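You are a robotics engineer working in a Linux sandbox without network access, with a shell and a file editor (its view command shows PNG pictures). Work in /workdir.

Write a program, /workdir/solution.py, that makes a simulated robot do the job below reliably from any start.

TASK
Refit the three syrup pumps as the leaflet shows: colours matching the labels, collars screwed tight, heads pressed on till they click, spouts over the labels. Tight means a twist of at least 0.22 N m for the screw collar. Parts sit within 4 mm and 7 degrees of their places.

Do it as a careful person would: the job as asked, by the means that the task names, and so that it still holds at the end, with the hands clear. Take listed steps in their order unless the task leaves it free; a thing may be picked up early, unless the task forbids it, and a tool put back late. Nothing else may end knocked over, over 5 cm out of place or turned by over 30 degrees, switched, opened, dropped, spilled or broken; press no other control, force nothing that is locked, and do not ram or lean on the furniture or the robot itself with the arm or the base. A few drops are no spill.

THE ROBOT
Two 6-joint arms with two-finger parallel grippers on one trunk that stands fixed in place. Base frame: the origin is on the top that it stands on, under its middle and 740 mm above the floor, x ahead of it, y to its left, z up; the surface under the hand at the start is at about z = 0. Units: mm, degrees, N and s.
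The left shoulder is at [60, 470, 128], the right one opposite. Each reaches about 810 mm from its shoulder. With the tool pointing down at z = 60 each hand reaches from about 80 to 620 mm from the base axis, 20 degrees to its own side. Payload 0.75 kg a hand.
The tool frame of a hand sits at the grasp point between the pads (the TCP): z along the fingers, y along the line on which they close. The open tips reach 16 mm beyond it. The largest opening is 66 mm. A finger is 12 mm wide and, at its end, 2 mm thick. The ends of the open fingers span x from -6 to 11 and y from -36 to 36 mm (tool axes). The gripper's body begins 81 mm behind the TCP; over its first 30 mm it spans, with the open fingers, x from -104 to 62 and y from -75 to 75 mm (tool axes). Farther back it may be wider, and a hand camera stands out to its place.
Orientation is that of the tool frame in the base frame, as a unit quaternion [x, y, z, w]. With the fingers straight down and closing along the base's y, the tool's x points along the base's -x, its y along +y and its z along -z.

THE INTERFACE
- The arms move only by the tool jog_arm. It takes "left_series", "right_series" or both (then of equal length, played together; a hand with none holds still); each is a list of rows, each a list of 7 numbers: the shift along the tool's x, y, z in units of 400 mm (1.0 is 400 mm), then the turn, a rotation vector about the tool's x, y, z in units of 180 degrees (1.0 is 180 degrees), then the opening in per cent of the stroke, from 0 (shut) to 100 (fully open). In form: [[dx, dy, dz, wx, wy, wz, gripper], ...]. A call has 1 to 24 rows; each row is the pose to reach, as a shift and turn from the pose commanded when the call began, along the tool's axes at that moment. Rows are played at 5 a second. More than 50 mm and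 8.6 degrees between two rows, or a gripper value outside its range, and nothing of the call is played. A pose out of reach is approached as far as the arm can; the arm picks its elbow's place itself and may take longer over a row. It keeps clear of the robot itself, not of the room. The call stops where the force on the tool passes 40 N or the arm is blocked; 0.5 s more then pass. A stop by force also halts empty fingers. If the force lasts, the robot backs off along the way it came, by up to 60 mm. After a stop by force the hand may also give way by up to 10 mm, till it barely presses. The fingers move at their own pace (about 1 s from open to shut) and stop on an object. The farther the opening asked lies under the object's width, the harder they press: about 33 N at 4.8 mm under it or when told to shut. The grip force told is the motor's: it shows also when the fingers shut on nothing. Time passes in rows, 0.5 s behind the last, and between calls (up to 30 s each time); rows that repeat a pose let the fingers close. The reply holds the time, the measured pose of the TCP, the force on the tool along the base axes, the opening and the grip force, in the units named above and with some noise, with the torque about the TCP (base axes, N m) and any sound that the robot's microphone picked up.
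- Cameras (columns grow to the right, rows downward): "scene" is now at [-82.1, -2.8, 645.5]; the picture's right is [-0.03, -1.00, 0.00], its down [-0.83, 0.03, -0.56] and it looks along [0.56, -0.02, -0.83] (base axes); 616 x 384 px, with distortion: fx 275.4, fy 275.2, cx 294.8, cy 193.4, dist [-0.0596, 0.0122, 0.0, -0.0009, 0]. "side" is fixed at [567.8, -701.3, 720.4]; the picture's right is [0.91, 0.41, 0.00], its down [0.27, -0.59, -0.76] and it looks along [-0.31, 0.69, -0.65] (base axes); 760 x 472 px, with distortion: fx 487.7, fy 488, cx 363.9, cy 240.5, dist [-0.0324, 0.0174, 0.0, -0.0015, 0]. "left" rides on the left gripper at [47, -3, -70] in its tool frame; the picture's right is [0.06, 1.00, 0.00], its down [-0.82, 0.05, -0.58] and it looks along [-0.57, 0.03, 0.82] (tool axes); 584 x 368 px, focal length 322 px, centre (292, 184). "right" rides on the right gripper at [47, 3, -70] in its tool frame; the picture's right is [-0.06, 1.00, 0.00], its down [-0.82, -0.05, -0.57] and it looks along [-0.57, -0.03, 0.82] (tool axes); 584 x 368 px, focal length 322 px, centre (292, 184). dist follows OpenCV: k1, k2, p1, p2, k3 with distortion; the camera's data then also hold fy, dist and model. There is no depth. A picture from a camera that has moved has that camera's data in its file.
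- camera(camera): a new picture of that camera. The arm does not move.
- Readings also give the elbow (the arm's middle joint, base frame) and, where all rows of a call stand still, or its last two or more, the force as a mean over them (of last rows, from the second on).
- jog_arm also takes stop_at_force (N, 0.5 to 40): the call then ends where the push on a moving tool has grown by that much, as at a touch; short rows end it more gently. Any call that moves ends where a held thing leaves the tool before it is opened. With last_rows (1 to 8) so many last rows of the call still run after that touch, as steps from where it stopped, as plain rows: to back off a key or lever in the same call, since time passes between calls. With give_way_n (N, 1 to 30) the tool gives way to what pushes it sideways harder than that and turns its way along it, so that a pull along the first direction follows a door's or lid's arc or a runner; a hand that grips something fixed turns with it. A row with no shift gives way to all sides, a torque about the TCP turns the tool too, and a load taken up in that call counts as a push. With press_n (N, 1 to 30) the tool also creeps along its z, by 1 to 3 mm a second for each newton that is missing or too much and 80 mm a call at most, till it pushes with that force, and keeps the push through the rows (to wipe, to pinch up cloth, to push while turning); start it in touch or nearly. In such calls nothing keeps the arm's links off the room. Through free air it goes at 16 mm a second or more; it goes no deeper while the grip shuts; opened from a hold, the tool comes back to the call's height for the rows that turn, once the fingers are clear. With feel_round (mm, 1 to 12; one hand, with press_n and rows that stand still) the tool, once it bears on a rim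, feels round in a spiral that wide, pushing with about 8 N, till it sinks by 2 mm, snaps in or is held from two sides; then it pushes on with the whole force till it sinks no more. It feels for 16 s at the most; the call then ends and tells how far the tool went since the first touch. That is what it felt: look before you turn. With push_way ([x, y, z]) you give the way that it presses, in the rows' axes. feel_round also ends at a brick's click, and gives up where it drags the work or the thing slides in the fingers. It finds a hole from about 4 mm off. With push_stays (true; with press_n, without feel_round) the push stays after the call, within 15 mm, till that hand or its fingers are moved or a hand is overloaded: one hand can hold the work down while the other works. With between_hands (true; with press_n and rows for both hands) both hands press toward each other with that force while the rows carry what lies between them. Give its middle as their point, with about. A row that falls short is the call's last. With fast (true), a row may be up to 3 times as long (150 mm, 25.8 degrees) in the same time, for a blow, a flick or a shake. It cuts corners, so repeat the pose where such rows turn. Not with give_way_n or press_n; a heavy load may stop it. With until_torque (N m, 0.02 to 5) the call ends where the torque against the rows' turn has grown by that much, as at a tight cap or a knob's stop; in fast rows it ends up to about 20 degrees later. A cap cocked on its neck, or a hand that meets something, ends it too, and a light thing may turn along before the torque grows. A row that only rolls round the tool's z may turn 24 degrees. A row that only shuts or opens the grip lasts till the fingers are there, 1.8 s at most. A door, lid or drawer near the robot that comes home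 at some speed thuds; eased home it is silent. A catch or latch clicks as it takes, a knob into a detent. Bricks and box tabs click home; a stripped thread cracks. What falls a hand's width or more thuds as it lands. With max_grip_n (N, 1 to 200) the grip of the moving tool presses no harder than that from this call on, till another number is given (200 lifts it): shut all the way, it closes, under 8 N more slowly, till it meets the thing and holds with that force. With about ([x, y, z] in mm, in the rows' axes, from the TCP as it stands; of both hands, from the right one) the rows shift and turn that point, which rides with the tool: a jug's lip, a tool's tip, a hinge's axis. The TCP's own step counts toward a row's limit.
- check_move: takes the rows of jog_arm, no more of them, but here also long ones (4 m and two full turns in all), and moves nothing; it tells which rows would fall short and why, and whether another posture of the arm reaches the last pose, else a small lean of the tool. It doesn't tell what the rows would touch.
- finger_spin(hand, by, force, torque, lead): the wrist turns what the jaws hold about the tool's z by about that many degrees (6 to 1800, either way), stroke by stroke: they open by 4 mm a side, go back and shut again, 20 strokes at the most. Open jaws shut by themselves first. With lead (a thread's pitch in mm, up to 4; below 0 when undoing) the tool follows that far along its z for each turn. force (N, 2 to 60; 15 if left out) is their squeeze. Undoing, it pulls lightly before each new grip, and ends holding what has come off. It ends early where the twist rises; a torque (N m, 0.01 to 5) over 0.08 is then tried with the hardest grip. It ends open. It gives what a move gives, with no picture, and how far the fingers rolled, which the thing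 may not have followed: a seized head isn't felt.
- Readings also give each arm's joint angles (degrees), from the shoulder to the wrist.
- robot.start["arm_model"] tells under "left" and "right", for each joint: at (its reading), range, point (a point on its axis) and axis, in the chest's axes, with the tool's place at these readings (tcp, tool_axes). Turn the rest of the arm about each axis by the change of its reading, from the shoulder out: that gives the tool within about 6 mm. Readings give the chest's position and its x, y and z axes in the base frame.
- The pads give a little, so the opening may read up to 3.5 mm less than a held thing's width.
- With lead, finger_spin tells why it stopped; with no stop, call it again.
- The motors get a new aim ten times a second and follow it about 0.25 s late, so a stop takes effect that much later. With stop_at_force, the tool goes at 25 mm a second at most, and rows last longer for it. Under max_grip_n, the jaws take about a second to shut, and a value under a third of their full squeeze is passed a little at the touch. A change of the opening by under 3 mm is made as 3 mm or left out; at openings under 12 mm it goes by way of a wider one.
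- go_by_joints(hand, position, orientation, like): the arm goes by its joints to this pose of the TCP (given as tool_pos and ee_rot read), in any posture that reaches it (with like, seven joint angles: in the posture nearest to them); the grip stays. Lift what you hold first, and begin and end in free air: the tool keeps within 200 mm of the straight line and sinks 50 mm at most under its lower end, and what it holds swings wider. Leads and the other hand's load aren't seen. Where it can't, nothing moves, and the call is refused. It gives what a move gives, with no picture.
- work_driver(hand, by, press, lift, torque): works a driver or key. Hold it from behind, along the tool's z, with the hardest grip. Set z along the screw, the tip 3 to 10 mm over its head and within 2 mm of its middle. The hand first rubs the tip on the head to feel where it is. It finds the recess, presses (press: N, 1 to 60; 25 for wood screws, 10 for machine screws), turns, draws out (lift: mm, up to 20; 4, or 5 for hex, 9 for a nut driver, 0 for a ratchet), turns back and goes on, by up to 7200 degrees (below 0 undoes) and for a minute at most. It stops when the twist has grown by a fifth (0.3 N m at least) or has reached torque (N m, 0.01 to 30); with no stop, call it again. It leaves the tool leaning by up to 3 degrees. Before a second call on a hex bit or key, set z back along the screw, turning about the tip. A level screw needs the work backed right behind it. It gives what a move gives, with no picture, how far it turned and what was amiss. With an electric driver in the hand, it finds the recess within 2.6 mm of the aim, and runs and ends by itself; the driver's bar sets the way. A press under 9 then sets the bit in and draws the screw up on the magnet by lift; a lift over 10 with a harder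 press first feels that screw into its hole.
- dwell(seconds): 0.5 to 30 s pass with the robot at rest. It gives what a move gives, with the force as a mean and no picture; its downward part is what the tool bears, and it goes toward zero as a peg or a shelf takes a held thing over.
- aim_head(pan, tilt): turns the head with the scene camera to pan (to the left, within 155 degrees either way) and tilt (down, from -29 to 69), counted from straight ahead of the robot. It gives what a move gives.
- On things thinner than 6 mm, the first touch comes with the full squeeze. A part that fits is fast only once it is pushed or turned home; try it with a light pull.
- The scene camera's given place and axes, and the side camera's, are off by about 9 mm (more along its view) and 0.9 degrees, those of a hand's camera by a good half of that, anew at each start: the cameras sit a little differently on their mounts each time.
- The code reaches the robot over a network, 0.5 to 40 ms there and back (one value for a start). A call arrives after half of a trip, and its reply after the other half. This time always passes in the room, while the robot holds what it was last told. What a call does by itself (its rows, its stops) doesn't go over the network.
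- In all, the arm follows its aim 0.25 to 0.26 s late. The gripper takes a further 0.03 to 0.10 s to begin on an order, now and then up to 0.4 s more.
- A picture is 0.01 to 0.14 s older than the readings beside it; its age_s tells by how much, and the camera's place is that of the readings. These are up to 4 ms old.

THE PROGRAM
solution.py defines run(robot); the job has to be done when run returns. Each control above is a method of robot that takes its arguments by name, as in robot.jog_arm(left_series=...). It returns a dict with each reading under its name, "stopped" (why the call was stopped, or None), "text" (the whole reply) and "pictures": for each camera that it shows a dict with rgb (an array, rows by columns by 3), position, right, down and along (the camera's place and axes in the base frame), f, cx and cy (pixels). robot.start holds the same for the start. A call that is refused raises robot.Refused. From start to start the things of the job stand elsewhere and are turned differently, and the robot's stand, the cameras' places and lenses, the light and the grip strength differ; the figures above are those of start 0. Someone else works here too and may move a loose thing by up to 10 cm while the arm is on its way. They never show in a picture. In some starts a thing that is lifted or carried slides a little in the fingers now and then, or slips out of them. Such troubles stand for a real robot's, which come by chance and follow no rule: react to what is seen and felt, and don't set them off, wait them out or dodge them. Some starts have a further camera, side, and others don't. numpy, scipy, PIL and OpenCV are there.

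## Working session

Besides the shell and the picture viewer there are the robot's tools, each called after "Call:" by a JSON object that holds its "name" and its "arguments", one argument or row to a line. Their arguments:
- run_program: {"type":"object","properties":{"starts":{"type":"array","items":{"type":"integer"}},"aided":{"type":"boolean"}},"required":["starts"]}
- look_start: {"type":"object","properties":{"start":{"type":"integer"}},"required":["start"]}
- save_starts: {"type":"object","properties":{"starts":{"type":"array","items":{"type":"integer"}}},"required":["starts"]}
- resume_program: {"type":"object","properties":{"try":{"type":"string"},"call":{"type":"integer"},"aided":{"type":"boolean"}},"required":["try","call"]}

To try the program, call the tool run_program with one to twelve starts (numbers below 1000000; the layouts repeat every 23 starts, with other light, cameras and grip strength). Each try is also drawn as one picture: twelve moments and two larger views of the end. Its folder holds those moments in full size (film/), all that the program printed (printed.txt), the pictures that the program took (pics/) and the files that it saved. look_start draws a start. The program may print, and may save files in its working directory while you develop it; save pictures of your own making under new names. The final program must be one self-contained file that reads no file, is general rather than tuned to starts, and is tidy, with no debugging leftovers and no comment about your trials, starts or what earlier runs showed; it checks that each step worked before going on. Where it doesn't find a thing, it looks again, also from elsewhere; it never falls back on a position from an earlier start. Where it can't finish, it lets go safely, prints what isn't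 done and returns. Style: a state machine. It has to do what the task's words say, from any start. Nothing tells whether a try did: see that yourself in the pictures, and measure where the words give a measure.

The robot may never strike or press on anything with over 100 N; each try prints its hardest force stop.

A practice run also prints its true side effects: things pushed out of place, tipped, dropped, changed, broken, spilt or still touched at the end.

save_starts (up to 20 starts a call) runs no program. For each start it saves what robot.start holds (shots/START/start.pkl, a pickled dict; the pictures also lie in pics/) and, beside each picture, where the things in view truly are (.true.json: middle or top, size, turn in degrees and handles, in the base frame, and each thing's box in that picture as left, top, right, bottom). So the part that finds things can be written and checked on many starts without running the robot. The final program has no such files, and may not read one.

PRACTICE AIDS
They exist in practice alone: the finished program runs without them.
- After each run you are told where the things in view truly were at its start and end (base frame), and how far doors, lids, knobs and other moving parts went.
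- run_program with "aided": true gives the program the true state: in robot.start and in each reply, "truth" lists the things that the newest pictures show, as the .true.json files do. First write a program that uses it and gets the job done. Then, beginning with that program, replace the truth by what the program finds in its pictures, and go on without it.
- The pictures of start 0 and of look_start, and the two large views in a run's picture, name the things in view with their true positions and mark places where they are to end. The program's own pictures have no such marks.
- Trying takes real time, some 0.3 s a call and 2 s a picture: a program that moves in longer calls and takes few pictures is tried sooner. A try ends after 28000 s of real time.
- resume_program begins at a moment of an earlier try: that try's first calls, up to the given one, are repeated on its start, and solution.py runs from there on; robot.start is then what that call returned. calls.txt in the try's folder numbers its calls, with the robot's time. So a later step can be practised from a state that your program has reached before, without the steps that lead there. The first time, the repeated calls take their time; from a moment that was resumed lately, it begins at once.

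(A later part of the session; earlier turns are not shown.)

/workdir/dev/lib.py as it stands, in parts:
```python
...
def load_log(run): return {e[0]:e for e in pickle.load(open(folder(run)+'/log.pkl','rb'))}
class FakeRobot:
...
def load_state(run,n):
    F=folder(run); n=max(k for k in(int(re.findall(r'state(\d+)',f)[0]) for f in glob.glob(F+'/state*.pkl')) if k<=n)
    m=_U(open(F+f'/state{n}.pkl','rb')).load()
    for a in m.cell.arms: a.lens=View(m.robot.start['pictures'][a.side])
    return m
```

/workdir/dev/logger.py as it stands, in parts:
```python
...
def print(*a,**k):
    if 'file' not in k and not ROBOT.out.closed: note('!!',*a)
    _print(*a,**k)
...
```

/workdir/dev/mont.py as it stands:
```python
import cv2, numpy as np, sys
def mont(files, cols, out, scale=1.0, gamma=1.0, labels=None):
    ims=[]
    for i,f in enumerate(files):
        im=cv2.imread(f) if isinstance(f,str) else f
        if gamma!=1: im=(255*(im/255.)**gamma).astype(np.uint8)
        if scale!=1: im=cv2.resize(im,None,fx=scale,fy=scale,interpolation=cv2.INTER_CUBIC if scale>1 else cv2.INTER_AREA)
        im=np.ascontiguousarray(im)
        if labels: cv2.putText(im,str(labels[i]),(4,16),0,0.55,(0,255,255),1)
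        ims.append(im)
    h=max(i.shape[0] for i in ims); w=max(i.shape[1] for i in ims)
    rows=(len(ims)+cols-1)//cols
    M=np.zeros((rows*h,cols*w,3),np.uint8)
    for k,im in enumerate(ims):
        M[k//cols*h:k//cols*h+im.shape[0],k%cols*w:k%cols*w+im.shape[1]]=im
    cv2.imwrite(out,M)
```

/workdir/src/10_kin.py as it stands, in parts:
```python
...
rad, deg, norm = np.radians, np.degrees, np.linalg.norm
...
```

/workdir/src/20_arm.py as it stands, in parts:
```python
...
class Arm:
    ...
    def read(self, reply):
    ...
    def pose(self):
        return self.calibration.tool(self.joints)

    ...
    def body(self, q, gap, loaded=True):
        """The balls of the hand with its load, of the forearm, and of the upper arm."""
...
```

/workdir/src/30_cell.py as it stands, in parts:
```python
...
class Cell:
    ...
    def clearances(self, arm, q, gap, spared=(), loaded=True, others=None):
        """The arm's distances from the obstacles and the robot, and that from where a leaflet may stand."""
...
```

```bash
cd /workdir; cat src/50_machine.py
```

```text
# ---------------------------------------------------------------- the job

JOBS = [(kind[colour] if isinstance(kind, dict) else kind, colour)
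        for kind in (BARREL, SPRING, PLUNGERS, COLLAR, HEADS) for colour in COLOURS]
SETBACKS = 10       # as many are put up with for one part
NUDGES = 1.6 * np.array([(0, 0), (0, 0), (-1, 0), (1, 0), (0, 1), (0, -1), (-2, 0), (2, 0)])
TIGHT = 0.36        # as read: the twist that is asked for, the wrist's friction, and a margin
THREAD_PITCH = 3.0
WRIST_RANGE = 163.0


class Refit:
    """The state machine. Each state does and checks one thing, and returns the next state."""

    def __init__(self, robot):
        self.robot = robot
        self.cell = Cell(robot)
        self.stock = Stock(self.cell)
        self.jobs = list(JOBS)
        self.ready = False
        self.arm = self.cell.arms[0]
        self.thing = self.held = self.spot = self.spin = self.seen = None
        self.begin_job()

    def begin_job(self):
        self.setbacks = self.refusals = 0
        self.aside = np.zeros(3)
        self.on_pump = self.fast = False
        self.last_seen = self.thing.pose.at if self.thing else np.array([235.0, 0, 0])

    def run(self, state):
        while state:
            try:
                enter(self, state)
                state = state()
            except (Setback, self.robot.Refused) as setback:
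                print(f"{state.__name__}: {setback}")
                self.setbacks += 1
                state = self.recover if self.setbacks < SETBACKS else self.give_up

    @property
    def kind(self):
        return self.jobs[0][0]

    @property
    def colour(self):
        return self.jobs[0][1]

    def berth(self):
        kind = self.kind
        pose = Pose(self.aside) * self.cell.seat(self.colour, kind.release)
        return self.spot or Berth(pose, kind.entry - kind.release, (self.colour,))

    # States

    def prepare(self):
        self.cell.find_station()
        for arm in self.cell.arms:
            self.cell.calibrate(arm)
        self.cell.anchor()
        self.ready = True
        return self.choose

    def choose(self):
        """Pick a part, an arm and a grasp for the next job."""
        if not self.jobs:
            return self.finish
        self.spot = None
        if not self.stock.of(self.kind):
            return self.search
        plans = {thing: plan_move(self.cell, thing, self.berth()) for thing in self.stock.of(self.kind)}
        cost, self.thing = best_of(plans, lambda thing: plans[thing][0])
        self.thing = self.thing or next(iter(plans))
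        if cost > 25 and self.kind in LOOSE_KINDS:
            detour, spot = plan_relay(self.cell, self.thing, self.berth())
            if detour + 8 < cost:
                self.spot = spot
                plans[self.thing] = plan_move(self.cell, self.thing, spot)
        if not plans[self.thing][1]:
            self.stock.drop(self.thing)
            raise Setback(f"no grasp for the {self.kind.name}")
        self.arm, self.turn, self.pitch = plans[self.thing][1]
        note("plan", self.kind.name, self.colour, self.thing.pose.at, plans[self.thing][0], self.arm.side,
             deg(self.turn), deg(self.pitch), self.spot and self.spot.pose.at)
        return self.approach

    def search(self):
        for view in self.stock.views(self.kind, self.last_seen):
            self.stock.note(view)
            if self.stock.of(self.kind):
                return self.choose
        self.setbacks += SETBACKS // 2
        raise Setback(f"no {self.kind.name} is to be seen")

    def approach(self):
        """Go near the part, see where exactly it is, and bring the open fingers round it."""
        arm, thing, kind = self.arm, self.thing, self.kind
        arm.opening = kind.width + SPREAD
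        self.last_seen = thing.pose.at
        self.cell.go(arm, backed(grasp_pose(kind, thing.pose, self.turn, self.pitch), APPROACH))
        first = arm.look()
        score, fit = sighted(first, thing, 15, 30)
        note("first", score, fit.quality, thing.pose.twist_to(fit.pose) * [1, 1, 1, 0, 0, 57.3])
        if thing.holder and not self.stock.track_holder(first, thing.holder):
            self.stock.empty(thing.holder)
            raise Setback(f"the {thing.holder.name} has been moved")
        if score < 0.3 or fit.quality < 0.35:
            self.stock.drop(thing)
            self.stock.mirages.append((kind, thing.pose.at))
            self.stock.note(first)
            raise Setback(f"the {kind.name} isn't where it was")
        thing.pose = fit.pose
        self.stock.add(thing)
        if pick_cost(self.cell, arm, thing, grasp_pose(kind, thing.pose, self.turn, self.pitch)) == np.inf:
            raise Setback(f"the {kind.name} needs another grasp")
        arm.glide(backed(grasp_pose(kind, thing.pose, self.turn, self.pitch), 15))
        second = arm.look()
        spread = freedom((2, 2, kind.depth_spread), (0, 0, 4))
        fit = Fit([second], thing.shape, thing.pose, spread, (4, 3, 2))
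        note("second", fit.quality, thing.pose.twist_to(fit.pose) * [1, 1, 1, 0, 0, 57.3])
        if fit.quality < 0.25:
            raise Setback(f"the {kind.name} has moved")
        thing.pose = Fit([first, second], thing.shape, fit.pose, spread, (3, 2)).pose
        arm.land(grasp_pose(kind, thing.pose, self.turn, self.pitch), tolerance=1.6)
        return self.grasp

    def grasp(self):
        arm, thing, kind = self.arm, self.thing, self.kind
        arm.grip(0)
        note("gripped", arm.gap, arm.force)
        self.need_hold()
        held = arm.pose().inverse() * thing.pose
        self.hold(Pose([0, -held(kind.grip * UP)[1], 0]) * held)
        self.stock.drop(thing)
        self.refusals = 0
        arm.glide(raised(arm.pose(), kind.lift), 8)
        self.need_hold()
        return self.carry

    def carry(self):
        """Bring the part beside its berth, and see from there how the station stands."""
        arm, berth = self.arm, self.berth()
        _, self.spin = best_of([0.0] if self.kind.shape.spout else TURNS, lambda spin: place_cost(
            self.cell, arm, self.kind, berth, spun(berth.pose, spin) * self.held.inverse()))
        if self.spin is None:
            self.refusals += 3
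            raise Setback(f"the {self.kind.name} can't be brought to its place in this grasp")
        if not self.spot:
            self.cell.go(arm, self.lookout())
            self.need_hold()
            view = arm.look()
            self.see_held(view)
            if not self.cell.track_station(view):
                self.cell.find_station()
                raise Setback("the station has been moved")
            self.see_mouth(view)
        return self.insert

    def insert(self):
        """Lower the part into its berth; where it catches, lift it and try a little aside."""
        arm = self.arm
        self.cell.go(arm, raised(self.letting_go(), self.berth().lead_in + HOVER))
        for nudge in NUDGES:
            self.need_hold()
            view = arm.look()
            self.see_held(view)
            self.see_mouth(view)
            tool, lead_in = self.letting_go(), self.berth().lead_in
            tool.at += unit(tool.axes[:, :2].T * [1, 1, 0]).T @ nudge
            self.on_pump = not self.spot
            arm.land(raised(tool, lead_in + 4), self.held.at)
            note("mouth", (arm.pose() * self.held).at - self.berth().pose.at - lead_in * UP, self.aside)
            if self.press_on(tool) if self.kind.shape.spout and not self.spot else self.lower(tool, lead_in):
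                return self.release
            arm.glide(raised(tool, lead_in + HOVER), 6)
        self.refusals += 1
        raise Setback(f"the {self.kind.name} doesn't go in")

    def release(self):
        arm = self.arm
        self.let_go()
        arm.glide(backed(arm.pose(), APPROACH))
        if not self.spot:
            return self.check
        self.stock.add(Thing(self.kind, spun(self.spot.pose, self.spin), self.thing.holder))
        return self.choose

    def check(self):
        """Look at the pump: is the part on it, and how does it sit?"""
        kind, arm = self.kind, self.arm
        top = self.cell.seat(self.colour, kind.seat)(kind.shape.skin[-8:])
        view = arm.look() if arm.outlook().shows(arm.pose().inverse()(top)) > 0.7 else None
        self.seen = self.on_the_pump(view) if view else None
        if not self.seen:
            looked = self.cell.look_at(top, 140)
            if looked:
                self.arm, view = looked
                self.seen = self.on_the_pump(view)
        if not self.seen:
            self.on_pump = self.fast = False
            raise Setback(f"the {kind.name} isn't on the {self.colour} pump")
        off = self.cell.seat(self.colour, kind.seat).twist_to(self.seen)
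        note("sits", off * [1, 1, 1, 0, 0, 57.3])
        if kind is COLLAR and not self.fast:
            return self.screw
        if kind.shape.spout and abs(off[5]) > rad(4):
            return self.turn_spout
        if kind.shape.spout and not self.fast:
            return self.press_top
        self.cell.fitted[self.colour].append(kind)
        self.cell.set_station(self.cell.station)
        self.jobs.pop(0)
        self.begin_job()
        return self.choose

    def screw(self):
        """Run the collar down, stroke by stroke, and tighten it."""
        cell, opening = self.cell, 58.0
        _, arm = best_of(cell.arms, lambda arm: summed(
            cell.unease(arm, self.on_axis(arm, height, roll), opening, (self.colour,))
            for height in (120, 200) for roll in range(-150, 151, 60)))
        if not arm:
            raise Setback("neither arm stands upright over the collar")
        self.arm, arm.opening = arm, opening
        cell.go(arm, self.on_axis(arm, 200, -WRIST_RANGE))
        if not cell.track_station(arm.look()):
            cell.find_station()
            raise Setback("the station has been moved")
        turned_by = 0.0
        while turned_by < 1600:
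            arm.glide(self.on_axis(arm, 124, -WRIST_RANGE)) if turned_by == 0 else None
            arm.land(self.on_axis(arm, 120, -WRIST_RANGE), PAD * UP, 1.2)
            arm.grip(0)
            note("stroke", turned_by, arm.gap, arm.pose()(PAD * UP) - cell.seat(self.colour, 0).at, arm.force)
            if arm.gap < 2 * COLLAR.shape.radii[0] - 5:
                raise Setback("the fingers don't hold the collar")
            start = arm.rolled()
            while arm.rolled() < WRIST_RANGE - 12 and not self.fast:
                before, by = arm.rolled(), min(WRIST_RANGE - arm.rolled(), 170)
                arm.roll(by, by / 360 * THREAD_PITCH, until_torque=0.12)
                note("turned", arm.rolled(), arm.force, arm.twist, arm.stopped)
                self.fast = bool(arm.stopped) and self.tighten()
                if arm.rolled() < before + 3:
                    break
            turned_by += max(arm.rolled() - start, 100)
            arm.grip(opening if self.fast else 52)
            if self.fast:
                arm.glide(raised(arm.pose(), 80))
                return self.check
            arm.roll(-WRIST_RANGE - arm.rolled(), step=23)
        raise Setback("the collar doesn't get tight")

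    def turn_spout(self):
        """Grip the head on its pump, and turn its spout over the label."""
        kind = self.kind
        thing = Thing(kind, self.seen)
        berth = Berth(self.cell.seat(self.colour, self.seen.at[2]), 0, (self.colour,))
        _, plan = plan_move(self.cell, thing, berth)
        if not plan:
            raise Setback("no grasp for turning the spout")
        self.setbacks += 1
        self.arm, turn, pitch = plan
        arm, tool = self.arm, grasp_pose(kind, self.seen, turn, pitch)
        arm.opening = kind.width + SPREAD
        self.cell.go(arm, backed(tool, APPROACH))
        arm.land(tool)
        arm.grip(0)
        self.need_hold()
        arm.glide(berth.pose * self.seen.inverse() * arm.pose(), 2)
        self.let_go()
        arm.glide(backed(arm.pose(), APPROACH))
        return self.check

    def press_top(self):
        """Press the head on with the shut fingertips."""
        tip, top = PAD + 5 * UP, self.seen(self.kind.shape.height * UP)
        _, choice = best_of([(arm, Pose(top - axes @ tip, axes)) for arm in self.cell.arms
                             for axes in (tool_down(yaw) for yaw in TURNS)], lambda choice: summed(
            self.cell.unease(choice[0], raised(choice[1], height), 0, (self.colour,)) for height in (0, APPROACH)))
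        if not choice:
            raise Setback("neither arm stands upright over the head")
        self.arm, tool = choice
        arm = self.arm
        arm.opening = 0.0
        self.cell.go(arm, raised(tool, 25))
        arm.land(raised(tool, 6), tip)
        arm.probe(raised(tool, -5), 6)
        self.fast = any(arm.press(tip, force) for force in (18, 25, 32))
        arm.opening = self.kind.width + SPREAD
        arm.glide(raised(tool, 30))
        if not self.fast:
            raise Setback("the head doesn't click")
        return self.check

    def recover(self):
        """Get clear, and go on from what is true now."""
        if not self.ready:
            return self.prepare
        arm = self.arm
        arm.grip(arm.opening)
        if self.held and self.holds():
            self.cell.withdraw(arm)
            if self.refusals >= 2:
                self.spot = Berth(self.thing.pose, self.kind.lift - 15, (self.thing.holder,))
            return self.carry
        self.let_go()
        self.cell.withdraw(arm)
        return self.check if self.on_pump else self.choose

    def give_up(self):
        """Put back what is in the hand, and stop."""
        try:
            if self.held and self.holds():
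                self.cell.withdraw(self.arm)
                tool = self.thing.pose * self.held.inverse()
                self.cell.go(self.arm, raised(tool, self.kind.lift))
                self.arm.probe(tool, 8)
        except (Setback, self.robot.Refused) as setback:
            print(f"give_up: {setback}")
        return self.finish

    def finish(self):
        for arm in (self.arm, self.cell.other(self.arm)):
            try:
                arm.load = arm.load[:0]
                if arm.opening < arm.gap + 5:
                    arm.grip(min(arm.gap + SPREAD, STROKE))
                self.cell.withdraw(arm)
                self.cell.park(arm)
            except (Setback, self.robot.Refused) as setback:
                print(f"finish: {setback}")
        print("Not done: " + ", ".join(f"{kind.name} ({colour} pump)" for kind, colour in self.jobs)
              if self.jobs else "All three pumps are refitted.")

    # What the states share

    def holds(self):
        return -4.5 < self.arm.gap - self.kind.width < 3.5

    def need_hold(self):
        if not self.holds():
            raise Setback(f"the {self.kind.name} isn't between the fingers")

    def let_go(self):
        arm = self.arm
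        self.held, arm.load = None, arm.load[:0]
        if arm.opening < arm.gap + 5:
            arm.grip(min(max(arm.gap, self.kind.width) + SPREAD, STROKE))

    def letting_go(self):
        """The tool pose at which the held part is in its berth."""
        return spun(self.berth().pose, self.spin) * self.held.inverse()

    def lookout(self):
        """A tool pose beside the berth, from which the camera sees the pump's disc past the held part."""
        arm, outlook = self.arm, self.arm.outlook()
        hover = raised(self.letting_go(), self.berth().lead_in + HOVER + 5)
        disc = self.cell.seat(self.colour, STATION_TOP)(circle_edge(0 * UP, DISC_RADIUS + 4, 24)[:, 0])
        side = unit(hover.axes[:, 1] * [1, 1, 0])
        ways = np.array([np.cross(side, UP), side, UP])
        shifts = np.array(list(itertools.product((-90, -60, -30, 0, 30, 60, 90), (-60, -40, 40, 60), (0, 25, 50)))) @ ways
        _, tool = best_of([Pose(hover.at + shift, hover.axes) for shift in shifts], lambda tool: (
            10 * (1 - outlook.shows(tool.inverse()(disc))) + norm(tool.at - hover.at) / 50
            + 0.3 * self.cell.unease(arm, tool, arm.gap, least=12, loaded=True)))
        return tool or hover

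    def lower(self, tool, lead_in):
        """Feel the way past the entry, and then on to the berth; tells whether the part got there."""
        arm = self.arm
        stages = [(lead_in - 7, 4.2)] * int(lead_in > 10 and self.kind is not COLLAR) + [(-2, np.clip(0.6 * lead_in, 5.5, 10))]
        for height, slack in stages:
            arm.probe(raised(tool, height), 10)
            self.need_hold()
            note("in", height, (arm.pose() * self.held).at - self.berth().pose.at, arm.force, arm.stopped and "STOP")
            if (arm.pose() * self.held).at[2] > self.berth().pose.at[2] + height + slack:
                return False
        return True

    def press_on(self, tool):
        """Set the head on its plunger and press; tells whether it clicked."""
        arm = self.arm
        arm.probe(raised(tool, -4), 10)
        note("in", (arm.pose() * self.held).at - self.berth().pose.at, arm.force, arm.stopped and "STOP")
        for force in (15, 20):
            self.need_hold()
            self.fast = arm.press(PAD, force)
            note("pressed", force, self.fast, (arm.pose() * self.held).at - self.berth().pose.at, arm.gap)
            if self.fast:
                arm.press(PAD, 10)
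                break
        return self.fast

    def see_held(self, view):
        """Correct the held part's pose, should it have slid in the fingers; then hide it in the view."""
        score, fit = in_hand(view, self.kind, view.tool * self.held)
        twist = (view.tool * self.held).twist_to(fit.pose)
        note("held", score, fit.quality, twist[:3] @ view.tool.axes, deg(twist[3:] @ view.tool.axes))
        if score > 0.3:
            self.hold(view.tool.inverse() * fit.pose)
        view.hide(view.tool(self.arm.load))

    def hold(self, pose):
        self.held, self.arm.load = pose, pose(self.kind.shape.skin)

    def see_mouth(self, view):
        """Find how far aside of its place that stands which the part has to go into or onto."""
        guide = {BARREL: NECK, HEADS[self.colour]: PLUNGERS[self.colour]}.get(self.kind, BARREL)
        seat = self.cell.seat(self.colour, guide.seat)
        score, pose = scan(view, guide.seated, [seat], grid(3, 0.5), by_grain)
        fit = Fit([view], guide.seated, pose, freedom((1, 1, 0.3), 0), (3, 2, 2))
        note("guide", score, fit.count, fit.quality, fit.pose.at - seat.at)
        if score > 0.4 and fit.count > 35 and not self.spot:
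            self.aside = (fit.pose.at - seat.at) * [1, 1, 0]

    def on_the_pump(self, view):
        """The pose of the job's part on its pump, or None if the view doesn't show it there."""
        kind = self.kind
        self.cell.track_station(view)
        seat = self.cell.seat(self.colour, kind.seat)
        if kind is SPRING:
            return seat
        guesses = turned(seat, 45, 3) if kind.shape.spout else [seat]
        shifts = np.array(list(itertools.product((-1, 0, 1), (-1, 0, 1), np.arange(-6, 20, 0.7))))
        score, pose = scan(view, kind.seated, guesses, shifts, by_grain)
        fit = Fit([view], kind.seated, pose, freedom((0.7, 0.7, 1), (0, 0, 3)), (3, 2, 2))
        note("on pump", score, fit.count, fit.quality)
        return fit.pose

    def on_axis(self, arm, height, roll):
        """The tool upright on the pump's axis, with its pads at a height and its wrist rolled by some degrees."""
        tool = Pose(self.cell.seat(self.colour, height + PAD[2]).at, tool_down(0))
        q = arm.kin.inverse(arm.calibration.base.inverse() * tool)
        return tool if q is None else spun(tool, rad(roll) - (q - arm.calibration.offsets)[5] * arm.kin.signs[5])

    def tighten(self):
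        """Creep on from a rise of the twist; tells whether it has come to be tight."""
        arm, firm = self.arm, 0
        for step in range(16):
            if arm.rolled() > WRIST_RANGE + 6:
                break
            arm.roll(0.2 if firm else 0.8 if arm.twist > 0.2 else 1.5)
            note("creep", arm.rolled(), arm.twist)
            firm = firm + 1 if arm.twist > TIGHT else 0
            if firm == 2:
                return True
            if step >= 4 and arm.twist < 0.12:
                break
        return False


def run(robot):
    refit = Refit(robot)
    refit.run(refit.prepare)
```

```bash
cd /workdir; cat dev/logger.py dev/lib.py dev/ed.py; cat dev/nt; cat dev/b1.py; ls dev runs; nproc; free -g
```

```text
import pickle, time, os, traceback
np.set_printoptions(precision=1,suppress=True,linewidth=200)
class Logged:
    """dev only: logs the calls; pickles as nothing"""
    def __init__(s,r):
        s.r=r; s.start=r.start; s.Refused=r.Refused; s.log=[]; s.t0=time.time(); s.n=0; s.views=[]; s.tag=''; s.job=''; s.out=open('notes.txt','w'); s.last={}
    def __getattr__(s,n):
        if n.startswith('__'): raise AttributeError(n)
        def f(**kw):
            rep=getattr(s.r,n)(**kw); s.n+=1; s.last=rep if n!='camera' else s.last
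            s.log.append((s.n,n,kw,{k:v for k,v in rep.items() if k!='pictures'}))
            for l in rep.get('text','').split('\n'):
                if l.startswith(('heard','stopped')) and 'as much as was asked' not in l or 'reach' in l: note('>>',l[:150])
            return rep
        return f
    def save(s):
        pickle.dump(s.log,open('log.pkl','wb')); pickle.dump(s.views,open('views.pkl','wb')); print('calls',s.n,'real %.0f'%(time.time()-s.t0),'cpu %.0f'%time.process_time()); s.out.close()
def note(*a):
    print(ROBOT.n,*['%.2f'%x if isinstance(x,(float,np.floating)) else x for x in a],file=ROBOT.out,flush=True)
def _pp(p): return p and (p.at.copy(),p.axes.copy())
_look=Arm.look
def _logged_look(self):
    v=_look(self); m=ROBOT.machine
    ROBOT.views.append(dict(n=ROBOT.n,side=self.side,jpg=cv2.imencode('.png',v.rgb)[1] if 0 else None,pose=_pp(v.pose),tool=_pp(v.tool),gap=self.gap,tag=ROBOT.tag,job=ROBOT.job,
        held=_pp(m.held),station=_pp(m.cell.station),focal=v.focal,centre=v.centre,thing=_pp(m.thing and m.thing.pose),pic=sum(e[1]=='camera' for e in ROBOT.log))); return v
Arm.look=_logged_look
def held_log(m,v): pass
class _P(pickle.Pickler):
    def persistent_id(s,o):
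        if isinstance(o,Logged): return 'ROBOT'
        if isinstance(o,type) and globals().get(o.__name__) is o and o.__module__==Arm.__module__: return 'G:'+o.__name__
        if isinstance(o,View): return 'NONE'
        if isinstance(o,(Kind,Holder,Solid)):
            for k,v in NAMED.items():
                if v is o: return 'N:'+k
NAMED={}
for _k in(NECK,BARREL,SPRING,COLLAR,*PLUNGERS.values(),*HEADS.values()):
    NAMED[_k.name]=_k
    for _a in('shape','stored','seated'): NAMED[_k.name+'.'+_a]=getattr(_k,_a)
NAMED.update(stand=STAND,board=BOARD)
class _U(pickle.Unpickler):
    def persistent_load(s,p): return ROBOT if p=='ROBOT' else None if p=='NONE' else NAMED[p[2:]] if p[0]=='N' else globals()[p[2:]]
def enter(m,state):
    ROBOT.tag=state.__name__; ROBOT.job=m.jobs and (m.kind.name,m.colour); note('==',ROBOT.tag,*(ROBOT.job if ROBOT.tag=='choose' else ()))
    if ROBOT.tag in('choose','recover','screw','check') and ROBOT.n:
        m.resume=ROBOT.tag
        with open(f'state{ROBOT.n}.pkl','wb') as f: _P(f).dump(m)
_print=print
def print(*a,**k):
    if 'file' not in k and not ROBOT.out.closed: note('!!',*a)
    _print(*a,**k)
def run(robot):
    global ROBOT
    ROBOT=robot=Logged(robot)
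    try:
        if os.path.exists('/workdir/dev/resume.txt') and robot.start['time']>0:
            run_,n=open('/workdir/dev/resume.txt').read().split(); m=_U(open(f'/workdir/runs/{run_}/state{n}.pkl','rb')).load(); robot.n=int(n)
            st=pickle.load(open('/workdir/shots/0/start.pkl','rb'))
            for a in m.cell.arms: a.lens=View(st['pictures'][a.side])
            robot.machine=m; m.run(getattr(m,m.resume))
        else: m=robot.machine=Refit(robot); m.run(m.prepare)
    except Exception: traceback.print_exc()
    finally: robot.save()
import glob,pickle,json,sys,time,os,re
for _f in sorted(glob.glob('/workdir/src/*.py')): exec(open(_f).read())
from mont import mont
np.set_printoptions(precision=2,suppress=True,linewidth=200)
def note(*a): print(*['%.2f'%x if isinstance(x,(float,np.floating)) else x for x in a])
def enter(*a): pass
def held_log(*a): pass
KINDS={k.name:k for k in (BARREL,SPRING,COLLAR,*PLUNGERS.values(),*HEADS.values())}
def draw(view,items,scale=1.0,gamma=0.7):
    im=(255*(view.rgb[:,:,::-1]/255.)**gamma).astype('u1'); im=cv2.resize(im,None,fx=scale,fy=scale,interpolation=cv2.INTER_CUBIC)
    for shape,pose in items:
        for e,t in shape(pose.inverse()(view.pose.at)):
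            if len(e):
                for u in view.project(pose(e[:,0])): cv2.circle(im,tuple(np.clip(np.round((u+.5)*scale-.5),-9,9000).astype(int).tolist()),int(scale>2.5),(0,0,255) if t else (0,255,255),-1)
    return im
def crop(im,view,p,scale,w=150,h=None):
    h=h or w; u=((view.project(np.array(p,float))+.5)*scale).astype(int)
    im=cv2.copyMakeBorder(im,h,h,w,w,cv2.BORDER_CONSTANT); u=np.clip(u,0,[im.shape[1]-2*w,im.shape[0]-2*h])
    return im[u[1]:u[1]+2*h,u[0]:u[0]+2*w]
def folder(run):
    run=str(run); return sorted(glob.glob('/workdir/runs/'+(run if '_' in run else '%03d_*'%int(run))))[0]
def load_views(run,tag=None,ns=None,kind=None):
    out=[]; F=folder(run)
    files=sorted(glob.glob(F+'/pics/*.png'),key=lambda f:int(os.path.basename(f).split('_')[0]))
    files=files[len(files)-sum(e[1]=='camera' for e in pickle.load(open(F+'/log.pkl','rb'))):]
    for d in pickle.load(open(F+'/views.pkl','rb')):
        if tag is not None and d['tag'] not in tag.split(): continue
        if ns is not None and d['n'] not in ns: continue
        if kind is not None and not (d['job'] and kind in d['job'][0]): continue
        f=files[d['pic']-1]; assert d['side'] in f
        at,ax=d['pose']; v=View(dict(rgb=cv2.imread(f)[:,:,::-1],position=at,right=ax[:,0],down=ax[:,1],along=ax[:,2],f=d['focal'][0],cx=d['centre'][0]+.5,cy=d['centre'][1]+.5))
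        v.gap=d['gap']; v.n=d['n']; v.tag=d['tag']; v.side=d['side']; v.job=d['job']; v.kind=KINDS[d['job'][0]] if d['job'] else None; v.run=os.path.basename(F)
        for k in('tool','held','station','thing'): setattr(v,k,d[k] and Pose(*d[k]))
        for sg in(1,-1): v.hide(v.tool((FINGER_HULL+[0,v.gap/2,0])*[1,sg,1]))
        out.append(v)
    return out
def seat_of(v,h): return v.station*Pose(NECKS[v.job[1]]+h*UP,rot_z(np.pi))
def plot(x,ys,lo,hi,title='',w=250,h=160,xt=5,yt=.2):
    im=np.full((h,w,3),255,'u1'); X=lambda v:((v-x[0])/(x[-1]-x[0])*(w-1)).astype(int); Y=lambda v:((hi-np.array(v))/(hi-lo)*(h-1)).astype(int)
    for t in np.arange(np.ceil(x[0]/xt)*xt,x[-1],xt): im[:,X(t)]=120 if abs(t)<1e-6 else 225
    for t in np.arange(np.ceil(lo/yt)*yt,hi,yt): im[min(Y(t),h-1)]=120 if abs(t)<1e-6 else 225
    for y,c in zip(ys,[(200,0,0),(0,0,220),(0,150,0),(0,150,200),(150,0,150)]*9): cv2.polylines(im,[np.c_[X(x),Y(y)].astype(np.int32)],False,c)
    cv2.putText(im,title,(3,13),0,.45,(0,0,0)); im[-1]=im[:,-1]=0
    return im
def load_log(run): return {e[0]:e for e in pickle.load(open(folder(run)+'/log.pkl','rb'))}
class FakeRobot:
    class Refused(Exception): pass
    def __init__(s,k=0): s.start=pickle.load(open(f'/workdir/shots/{k}/start.pkl','rb'))
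NAMED={}
for _k in(NECK,BARREL,SPRING,COLLAR,*PLUNGERS.values(),*HEADS.values()):
    NAMED[_k.name]=_k
    for _a in('shape','stored','seated'): NAMED[_k.name+'.'+_a]=getattr(_k,_a)
NAMED.update(stand=STAND,board=BOARD)
class _U(pickle.Unpickler):
    def persistent_load(s,p): return FakeRobot() if p=='ROBOT' else None if p=='NONE' else NAMED[p[2:]] if p[0]=='N' else globals()[p[2:]]
def load_state(run,n):
    F=folder(run); n=max(k for k in(int(re.findall(r'state(\d+)',f)[0]) for f in glob.glob(F+'/state*.pkl')) if k<=n)
    m=_U(open(F+f'/state{n}.pkl','rb')).load()
    for a in m.cell.arms: a.lens=View(m.robot.start['pictures'][a.side])
    return m
def sub(f,a,b):
    f='/workdir/src/'+f if '/' not in f else f
    s=open(f).read(); assert s.count(a)==1,(f,s.count(a),a); open(f,'w').write(s.replace(a,b))
def between(f,a,b,new):
    f='/workdir/src/'+f if '/' not in f else f
    s=open(f).read(); assert s.count(a)==1,(f,s.count(a),a); i=s.index(a); j=s.index(b,i+1) if b else len(s); open(f,'w').write(s[:i]+new+s[j:])
K,V,S,C,R,A,L,T,P,M='10_kin.py 12_vision.py 14_shapes.py 16_calib.py 18_room.py 20_arm.py 30_cell.py 34_stock.py 40_plan.py 50_machine.py'.split()
#!/bin/bash
# nt RUN FROM TO [extra filter]
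awk -v a=$2 -v b=$3 '$1>=a && $1<=b' /workdir/runs/$1/notes.txt | grep -v "== \(grasp\|carry\|insert\|release\|check\|approach\|choose\)${4:+\\|$4}" | cut -c1-${W:-140}
from lib import *
for run,side,ns in(('019_start1','left',range(154,159)),('019_start22','right',range(179,185))):
    L=load_log(run)
    for n in ns:
        _,name,kw,r=L[n]; print(n,name,len(kw.get(side+'_series',[])),r['time'],r[side+'_tool_pos'],r[side+'_finger_gap'],r[side+'_grip_force'],[l for l in r['text'].split('\n') if l.startswith(('heard','stopped'))])
m=load_state('019_start1',217); L=load_log('019_start1'); a=m.cell.arms[0]
for n in(218,223,226,229,232,244):
    a.read(L[n][3]); h,f,u=a.body(a.joints,a.gap); print(n,L[n][3]['left_elbow'],deg(a.joints),'max y',[(p[:,1]+p[:,3]).max().round() for p in(h,f,u)],'min x',(u[:,0]-u[:,3]).min().round(),m.cell.clearances(a,a.joints,a.gap)[0][-3:],L[n][3]['left_wrist_force'])
m=load_state('019_start20',374); L=load_log('019_start20'); a=m.cell.arms[1]
for n in(376,377,379,380,381,387,391):
    a.read(L[n][3]); c=m.cell.clearances(a,a.joints,a.gap)[0]; print(n,deg(a.joints),a.pose().at,c[:4],c[-3:],[l for l in L[n][3]['text'].split('\n') if 'reach' in l][:1])
dev:
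a1.py
a10.py
a11.py
a2.py
a3.py
a4.py
a5.py
a6.py
a7.py
a8.py
a9.py
b1.py
base0.py
c1.py
cal0left.pkl
cal0right.pkl
cal1left.pkl
cal1right.pkl
cal3left.pkl
cal3right.pkl
col1.py
col2.py
ed.py
err1.py
err2.py
fake.py
fing.py
fing2.py
fing3.py
fit1.py
fric.py
g1.py
k1.py
k2.pkl
k2.py
kin.py
l.png
lay.pkl
lay.py
lib.py
logger.py
m1.png
m2.png
m3.png
mont.py
nt
o1.py
p1.py
pf.py
plot.py
poses0.pkl
poses1.pkl
poses3.pkl
s1.py
s2.py
sag.py
sagD.pkl
t1.py
t2.py
t3.py
t4.py
t5.py
t6.py
t7.py
t8.py
t9.py
v1.py
v2.py
v3.py
v4.py
vis0.py
x.py

runs:
003_start22
004_start0
005_start0
006_start0
006_start1
006_start3
007_start1
008_start1
009_start1
010_start0
011_start0
012_start0
013_start0
014_start0
015_start0
016_start0
017_start0
018_start0
019_start1
019_start2
019_start20
019_start22
2
               total        used        free      shared  buff/cache   available
Mem:               3           0           3           0           0           3
Swap:              0           0           0
```

```bash
cd /workdir/dev; cat > b1.py <<'EOF'
from lib import *
for run,side,ns in(('019_start1','left',range(150,160)),('019_start22','right',range(175,186))):
    L=load_log(run)
    for n in ns:
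        _,name,kw,r=L[n]
        if name=='camera': print(n,name); continue
        print(n,name,len(kw.get(side+'_series',[])),r['time'],r[side+'_tool_pos'],r[side+'_finger_gap'],r[side+'_grip_force'],[l for l in r['text'].split('\n') if l.startswith(('heard','stopped'))])
m=load_state('019_start1',217); L=load_log('019_start1'); a=m.cell.arms[0]
for n in(218,223,226,229,232,244):
    if L[n][1]=='camera': continue
    a.read(L[n][3]); h,f,u=a.body(a.joints,a.gap); print(n,L[n][3]['left_elbow'],deg(a.joints),'max y',[(p[:,1]+p[:,3]).max().round() for p in(h,f,u)],'min x',(u[:,0]-u[:,3]).min().round(),m.cell.clearances(a,a.joints,a.gap)[0][-3:],L[n][3]['left_wrist_force'],L[n][3]['stopped'])
m=load_state('019_start20',374); L=load_log('019_start20'); a=m.cell.arms[1]
for n in(376,377,379,380,381,387,391):
    if L[n][1]=='camera': continue
    a.read(L[n][3]); c=m.cell.clearances(a,a.joints,a.gap)[0]; print(n,deg(a.joints),a.pose().at,c[:4],c[-3:],[l for l in L[n][3]['text'].split('\n') if 'reach' in l][:1])
EOF
python3 b1.py; cat ../shots/0/pics/000_scene.true.json | head -c 3000
```

```text
150 jog_arm 5 223.0 [289.4, 309.1, 96.2] 31.8 0.0 []
151 camera
152 jog_arm 4 224.4 [292.4, 310.8, 71.9] 31.8 0.0 []
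153 camera
154 jog_arm 5 225.9 [289.2, 311.2, 56.3] 31.8 0.0 []
155 jog_arm 3 227.4 [288.7, 311.6, 55.3] 14.1 28.2 []
156 jog_arm 7 229.4 [288.0, 311.0, 101.7] 14.1 28.3 []
157 jog_arm 10 231.6 [221.9, 110.8, 199.6] 0.0 21.7 ['stopped in row 8 (left hand): the held thing left the tool; the commanded pose is now the measured one']
158 jog_arm 3 232.7 [221.9, 110.8, 199.8] 0.0 21.4 []
159 jog_arm 3 234.2 [222.1, 110.4, 199.1] 31.9 0.1 []
175 camera
176 jog_arm 11 292.4 [214.1, -361.6, 103.7] 31.6 0.0 []
177 camera
178 jog_arm 5 294.0 [216.4, -358.5, 70.6] 31.6 0.2 []
179 camera
180 jog_arm 5 295.6 [215.3, -359.5, 56.0] 31.6 0.0 []
181 jog_arm 3 297.2 [214.6, -359.8, 54.9] 13.9 33.0 []
182 jog_arm 7 299.1 [215.2, -361.0, 101.0] 13.9 32.3 []
183 jog_arm 14 303.0 [220.2, -33.2, 243.4] 0.0 25.7 ['heard: thud', 'stopped in row 14 (right hand): the held thing left the tool; the commanded pose is now the measured one']
184 jog_arm 3 304.1 [220.3, -33.0, 243.3] 0.0 25.9 []
185 jog_arm 3 305.7 [219.7, -33.7, 243.2] 31.9 0.0 []
218 [-15.0, 536.0, 416.9] [ 41.18 -30.3  143.19   0.28  56.3    4.  ] max y [np.float64(409.0), np.float64(565.0), np.float64(599.0)] min x -87.0 [ 90.41 304.18  46.07] [0.1, -0.1, 0.0] stopped in row 6 (left hand): the arm was blocked (upper arm on something outside); the commanded pose is now the measured one
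223 [-15.0, 536.0, 416.9] [ 41.11 -30.3  145.02   0.51  52.62   4.5 ] max y [np.float64(409.0), np.float64(565.0), np.float64(599.0)] min x -87.0 [ 86.67 303.74  46.31] [-0.6, -0.2, -0.4] stopped in row 1 (left hand): the arm was blocked (upper arm on something outside); the commanded pose is now the measured one
226 [-18.1, 536.0, 416.1] [ 40.3  -30.69 147.68   3.2   52.98  -9.6 ] max y [np.float64(409.0), np.float64(565.0), np.float64(598.0)] min x -90.0 [ 71.26 302.94  47.35] [2.9, -2.0, -1.1] stopped in row 3 (left hand): the arm was blocked; the commanded pose is now the measured one
229 [-18.1, 536.0, 416.1] [ 40.07 -30.71 146.99   3.88  54.2  -10.1 ] max y [np.float64(408.0), np.float64(565.0), np.float64(598.0)] min x -90.0 [ 73.06 302.78  48.15] [1.6, -0.5, 0.6] stopped in row 2 (left hand): the arm was blocked (upper arm on something outside); the commanded pose is now the measured one
232 [-18.9, 536.2, 416.0] [ 39.9 -30.8 147.8   3.8  53.7 -10.6] max y [np.float64(410.0), np.float64(565.0), np.float64(598.0)] min x -91.0 [ 69.32 303.67  48.33] [0.0, 0.8, -0.8] stopped in row 2 (left hand): the arm was blocked (upper arm on something outside); the commanded pose is now the measured one
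244 [-20.0, 536.0, 416.0] [ 39.52 -31.01 147.2    4.22  54.21  -9.4 ] max y [np.float64(411.0), np.float64(565.0), np.float64(598.0)] min x -92.0 [ 71.83 304.13  48.69] [0.3, 0.6, 0.8] stopped in row 2 (left hand): the arm was blocked (upper arm on something outside); the commanded pose is now the measured one
377 [ 36.22 -34.81 154.37  10.02  55.1  -73.4 ] [ 165.84 -354.11   62.34] [ 45.44 274.92 658.8   38.18] [ 33.93 288.14  39.08] ["right hand out of reach, approached as far as the arm can: row 4 (row 4: the arm would meet the robot's body; short by 8.0 mm and 0.0 degrees)"]
379 [ 36.21 -34.81 154.41  10.11  55.02 -73.3 ] [ 165.79 -353.91   62.22] [ 45.32 274.93 658.75  38.23] [ 33.95 288.16  39.13] ["right hand out of reach, approached as far as the arm can: row 1 (row 1: the arm would meet the robot's body; short by 4.0 mm and 0.0 degrees)"]
380 [ 36.3  -34.81 154.42  10.09  55.02 -73.3 ] [ 165.56 -353.85   62.13] [ 45.24 274.67 658.59  38.09] [ 33.86 287.92  38.75] ["right hand out of reach, approached as far as the arm can: row 1 (row 1: the arm would meet the robot's body; short by 3.0 mm and 0.0 degrees)"]
381 [ 36.3  -34.8  154.43  10.1   55.03 -73.3 ] [ 165.48 -353.87   62.06] [ 45.18 274.63 658.57  38.  ] [ 33.8  287.9   38.75] ["right hand out of reach, approached as far as the arm can: row 1 (row 1: the arm would meet the robot's body; short by 4.0 mm and 0.0 degrees)"]
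387 [ 37.01 -34.94 154.27   9.71  55.32 -72.4 ] [ 164.69 -353.37   62.99] [ 46.12 273.58 657.57  38.7 ] [ 34.64 286.53  34.66] ["right hand out of reach, approached as far as the arm can: row 4 (row 4: the arm would meet the robot's body; short by 10.0 mm and 0.0 degrees)"]
391 [ 37.01 -34.78 154.43   9.81  55.1  -72.4 ] [ 164.24 -353.44   61.87] [ 45.01 273.14 657.32  37.77] [ 33.96 286.44  35.43] ["right hand out of reach, approached as far as the arm can: row 1 (row 1: the arm would meet the robot's body; short by 3.0 mm and 0.0 degrees)"]
{"time_s": 0.0, "things": [{"name": "pump barrel", "centre": [393.0, 357.0, 66.0], "size": [30.0, 30.0, 108.0], "yaw": -59.0, "tilt": 0, "foot_top_z": [12.0, 120.0], "box": [138, 158, 161, 187]}, {"name": "pump spring", "centre": [133.0, 227.0, 33.0], "size": [15.0, 14.0, 40.0], "yaw": -97.0, "tilt": 0, "foot_top_z": [13.0, 53.0], "box": [181, 266, 193, 278]}, {"name": "orange plunger", "centre": [66.0, 175.0, 31.0], "size": [16.0, 16.0, 52.0], "yaw": -97.0, "tilt": 0, "foot_top_z": [5.0, 57.0], "box": [201, 298, 213, 309]}, {"name": "pump barrel", "centre": [424.0, 305.0, 66.0], "size": [30.0, 30.0, 108.0], "yaw": -59.0, "tilt": 0, "foot_top_z": [12.0, 120.0], "box": [161, 148, 182, 178]}, {"name": "pump spring", "centre": [126.0, 167.0, 33.0], "size": [15.0, 14.0, 40.0], "yaw": -97.0, "tilt": 0, "foot_top_z": [13.0, 53.0], "box": [207, 268, 219, 280]}, {"name": "green plunger", "centre": [59.0, 115.0, 31.0], "size": [16.0, 16.0, 52.0], "yaw": -97.0, "tilt": 0, "foot_top_z": [5.0, 57.0], "box": [230, 300, 240, 312]}, {"name": "pump barrel", "centre": [454.0, 253.0, 66.0], "size": [30.0, 30.0, 108.0], "yaw": -59.0, "tilt": 0, "foot_top_z": [12.0, 120.0], "box": [183, 139, 201, 169]}, {"name": "pump spring", "centre": [119.0, 108.0,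 33.0], "size": [15.0, 14.0, 40.0], "yaw": -97.0, "tilt": 0, "foot_top_z": [13.0, 53.0], "box": [234, 271, 244, 283]}, {"name": "pink plunger", "centre": [73.0, 234.0, 31.0], "size": [16.0, 16.0, 52.0], "yaw": -97.0, "tilt": 0, "foot_top_z": [5.0, 57.0], "box": [173, 295, 187, 306]}, {"name": "screw collar", "centre": [218.0, -183.0, 18.0], "size": [42.0, 42.0, 36.0], "yaw": 90.0, "tilt": 0, "foot_top_z": [0.0, 36.0], "box": [351, 226, 369, 245]}, {"name": "orange pump head", "centre": [386.0, -273.0, 12.0], "size": [29.0, 65.0, 24.0], "yaw": -115.0, "tilt": 0, "foot_top_z": [0.0, 24.0], "box": [377, 169, 389, 190]}, {"name": "screw collar", "centre": [187.0, -302.0, 18.0], "size": [42.0, 42.0, 36.0], "yaw": 107.0, "tilt": 0, "foot_top_z": [0.0, 36.0], "box": [400, 236, 420, 255]}, {"name": "green pump head", "centre": [351.0, -123.0, 12.0], "size": [29.0, 65.0, 24.0], "yaw": -85.0, "tilt": 0, "foot_top_z": [0.0, 24.0], "box": [325, 181, 335, 194]}, {"name": "screw collar", "centre": [199.0, -422.0, 18.0], "size": [42.0, 42.0, 36.0], "yaw": 125.0, "tilt": 0, "foot_top_z": [0.0, 36.0], "box": [445, 229, 466, 248]}, {"name": "pink pump head", "centre": [287.0, -328.0, 12.0], "size": [29.0, 65.0, 24.0], "yaw": -61.0, "tilt": 0, "foot_top_z": [0.0, 24.0], "box": [399, 198, 419, 220]}, {"name": "drying stand", "centre": [424.0, 305.0, 50.0], "size": [190.0, 85.0, 100.0], "yaw": -59.0, "tilt": 0, "foot_top_z": [0.0, 100.0], "box": [131, 138, 217, 204]}]}
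```

View /workdir/start0/pics/000_side.png

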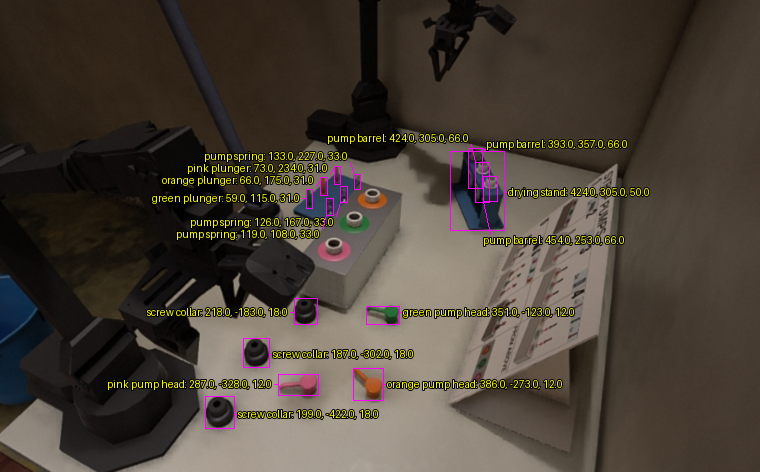

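```bash
cd /workdir/dev; cat p1.py; cat fake.py | head -60; python3 - <<'EOF'
from lib import *
s=FakeRobot().start
print(s['arm_model']['right']['range']); print(s.keys())
EOF
cat ../runs/019_start1/printed.txt | tail -40; ls ../runs/019_start1 | head -20
```

```text
from lib import *
def calib(start,s,h):
    c=Calibration(Kinematics(start,h)); x,n=pickle.load(open(f'/workdir/dev/cal{s}{h}.pkl','rb')); c.nominal_mounts=n; m=np.median(n,0); c.nominal=Pose(m[:3],rot_of(m[3:])); c.apply(x); return c
def hide(v,tool,gap):
    for sg in(1,-1):
        u=v.project(tool((FINGER_HULL+[0,gap/2,0])*[1,sg,1])); cv2.fillConvexPoly(v.clear,cv2.convexHull(np.round(u).astype(np.int32)),0)
def views(path,s):
    start,A=shots(path); C={h:calib(start,s,h) for h in('left','right')}; V=[]
    for h,pic,rep in A:
        if h not in C: V.append(None); continue
        v=View(pic); c=C[h]; v.tool=c.tool(c.joints_of(v.pose)); v.pose=v.tool*c.mount; hide(v,v.tool,rep[h+'_finger_gap']); v.rep=rep; V.append(v)
    return V
if __name__=='__main__':
    V=views('../runs/004_start0/log.pkl',0)
    for k in(0,1,2,14,15):
        f=Fit([V[k]],station_shape,Pose([235,0,0]),freedom(3,.01)); print(k,f.quality,f.pose.at)
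    barrel=Solid([(3.5,0),(3.5,35),(10,48),(10,88),(15,88),(15,91),(11,91),(11,108)],'not blue',[9.5])
    plunger=Solid([(8,8),(8,11),(4.5,11),(4.5,52)],'pink',[2])
    collar=Solid([(21,0),(21,18),(14,22),(14,36)],'dark',[5.5])
    head=Solid([(12,0),(12,18),(14.5,20),(14.5,24)],'pink',[],[((12,0,16),(42,0,16),4),((42,0,16),(50,0,10),4)])
    ims=[]
    for sh,p,yaw,ks in((barrel,(424,305,12),0,(3,4,5)),(plunger,(73,234,5),0,(9,)),(collar,(187,-302,0),0,(10,11)),(head,(295,-312,0),-151,(12,13))):
        f=Fit([V[k] for k in ks],sh,Pose(p,rot_z(rad(yaw))),freedom([8,8,1],[.01,.01,20]),(20,12,8,5,3,2)); print(f.quality,f.pose.at,deg(vec_of(f.pose.axes)))
        for k in ks: ims.append(crop(draw(V[k],[(sh,f.pose)],3,0.55),V[k],f.pose([0,0,sh.height*.7]),3,230,260))
    mont(ims,4,'m1.png')
from lib import *
class Fake:
    def __init__(s,k): s.start=pickle.load(open(f'/workdir/shots/{k}/start.pkl','rb'))
    def camera(s,camera): return s.start
[[-175.0, 175.0], [-104.0, 70.0], [0.0, 0.0], [2.0, 178.0], [-175.0, 175.0], [-105.0, 126.0], [-175.0, 175.0]]
dict_keys(['stopped', 'text', 'time', 'left_tool_pos', 'left_ee_rot', 'left_wrist_force', 'left_torque', 'left_finger_gap', 'left_grip_force', 'left_joint angles', 'left_elbow', 'right_tool_pos', 'right_ee_rot', 'right_wrist_force', 'right_torque', 'right_finger_gap', 'right_grip_force', 'right_joint angles', 'right_elbow', 'chest position', 'chest axes', 'head pan, tilt', 'pictures', 'arm_model'])
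insert: the left arm can't reach
carry: the barrel can't be brought to its place in this grasp
carry: the left arm was stopped: stopped in row 8 (left hand): the held thing left the tool; the commanded pose is now the measured one
approach: the spring isn't where it was
approach: the left arm was stopped: stopped in row 6 (left hand): the arm was blocked (upper arm on something outside); the commanded pose is now the measured one
approach: the left arm was stopped: stopped in row 1 (left hand): the arm was blocked (upper arm on something outside); the commanded pose is now the measured one
approach: the left arm was stopped: stopped in row 3 (left hand): the arm was blocked; the commanded pose is now the measured one
approach: the left arm was stopped: stopped in row 2 (left hand): the arm was blocked (upper arm on something outside); the commanded pose is now the measured one
approach: the left arm was stopped: stopped in row 2 (left hand): the arm was blocked (upper arm on something outside); the commanded pose is now the measured one
approach: the left arm was stopped: stopped in row 2 (left hand): the arm was blocked (upper arm on something outside); the commanded pose is now the measured one
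approach: the left arm was stopped: stopped in row 2 (left hand): the arm was blocked (upper arm on something outside); the commanded pose is now the measured one
approach: the left arm was stopped: stopped in row 2 (left hand): the arm was blocked (upper arm on something outside); the commanded pose is now the measured one
approach: the left arm was stopped: stopped in row 2 (left hand): the arm was blocked (upper arm on something outside); the commanded pose is now the measured one
Not done: spring (pink pump), orange plunger (orange pump), green plunger (green pump), pink plunger (pink pump), collar (orange pump), collar (green pump), collar (pink pump), orange head (orange pump), green head (green pump), pink head (pink pump)
calls 247 real 177 cpu 33
calls.txt
film
film.png
log.pkl
notes.txt
pics
printed.txt
solution.py
state104.pkl
state105.pkl
state114.pkl
state115.pkl
state125.pkl
state143.pkl
state144.pkl
state149.pkl
state157.pkl
state159.pkl
state177.pkl
state178.pkl
```

```bash
cd /workdir; grep -h "out of reach" runs/01[5-9]*/notes.txt | cut -c1-170 | awk '{$1=""; print}' | sed 's/[0-9.]\+/N/g' | sort | uniq -c; grep -l "out of reach" runs/01[5-9]*/notes.txt; cat dev/lay.py | head -30; grep -n "plan_move" dev/*.py | head
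```

```text
     40  >> right hand out of reach, approached as far as the arm can: row N (row N: the arm would meet the robot's body; short by N mm and N degrees)
runs/019_start20/notes.txt
import json,glob,pickle,numpy as np
LAY=[]
for i in range(23):
    T={}
    for s in (i,i+23):
        for f in glob.glob(f'../shots/{s}/pics/*.true.json'):
            for t in json.load(open(f))['things']: T[(t['name'],tuple(np.round(np.array(t['centre'][:2])/6)))]=t
    LAY.append(list(T.values()))
pickle.dump(LAY,open('lay.pkl','wb'))
print({t['name'] for L in LAY for t in L})
for i,L in enumerate(LAY):
    print(i,len(L),*[f"{t['name'][:7]} {[int(c) for c in t['centre'][:2]]} {int(t['yaw'])} {[int(c) for c in t['size']] if i<2 else ''}|" for t in L if any(w in t['name'] for w in('leaf','stand','board','tray'))])
```

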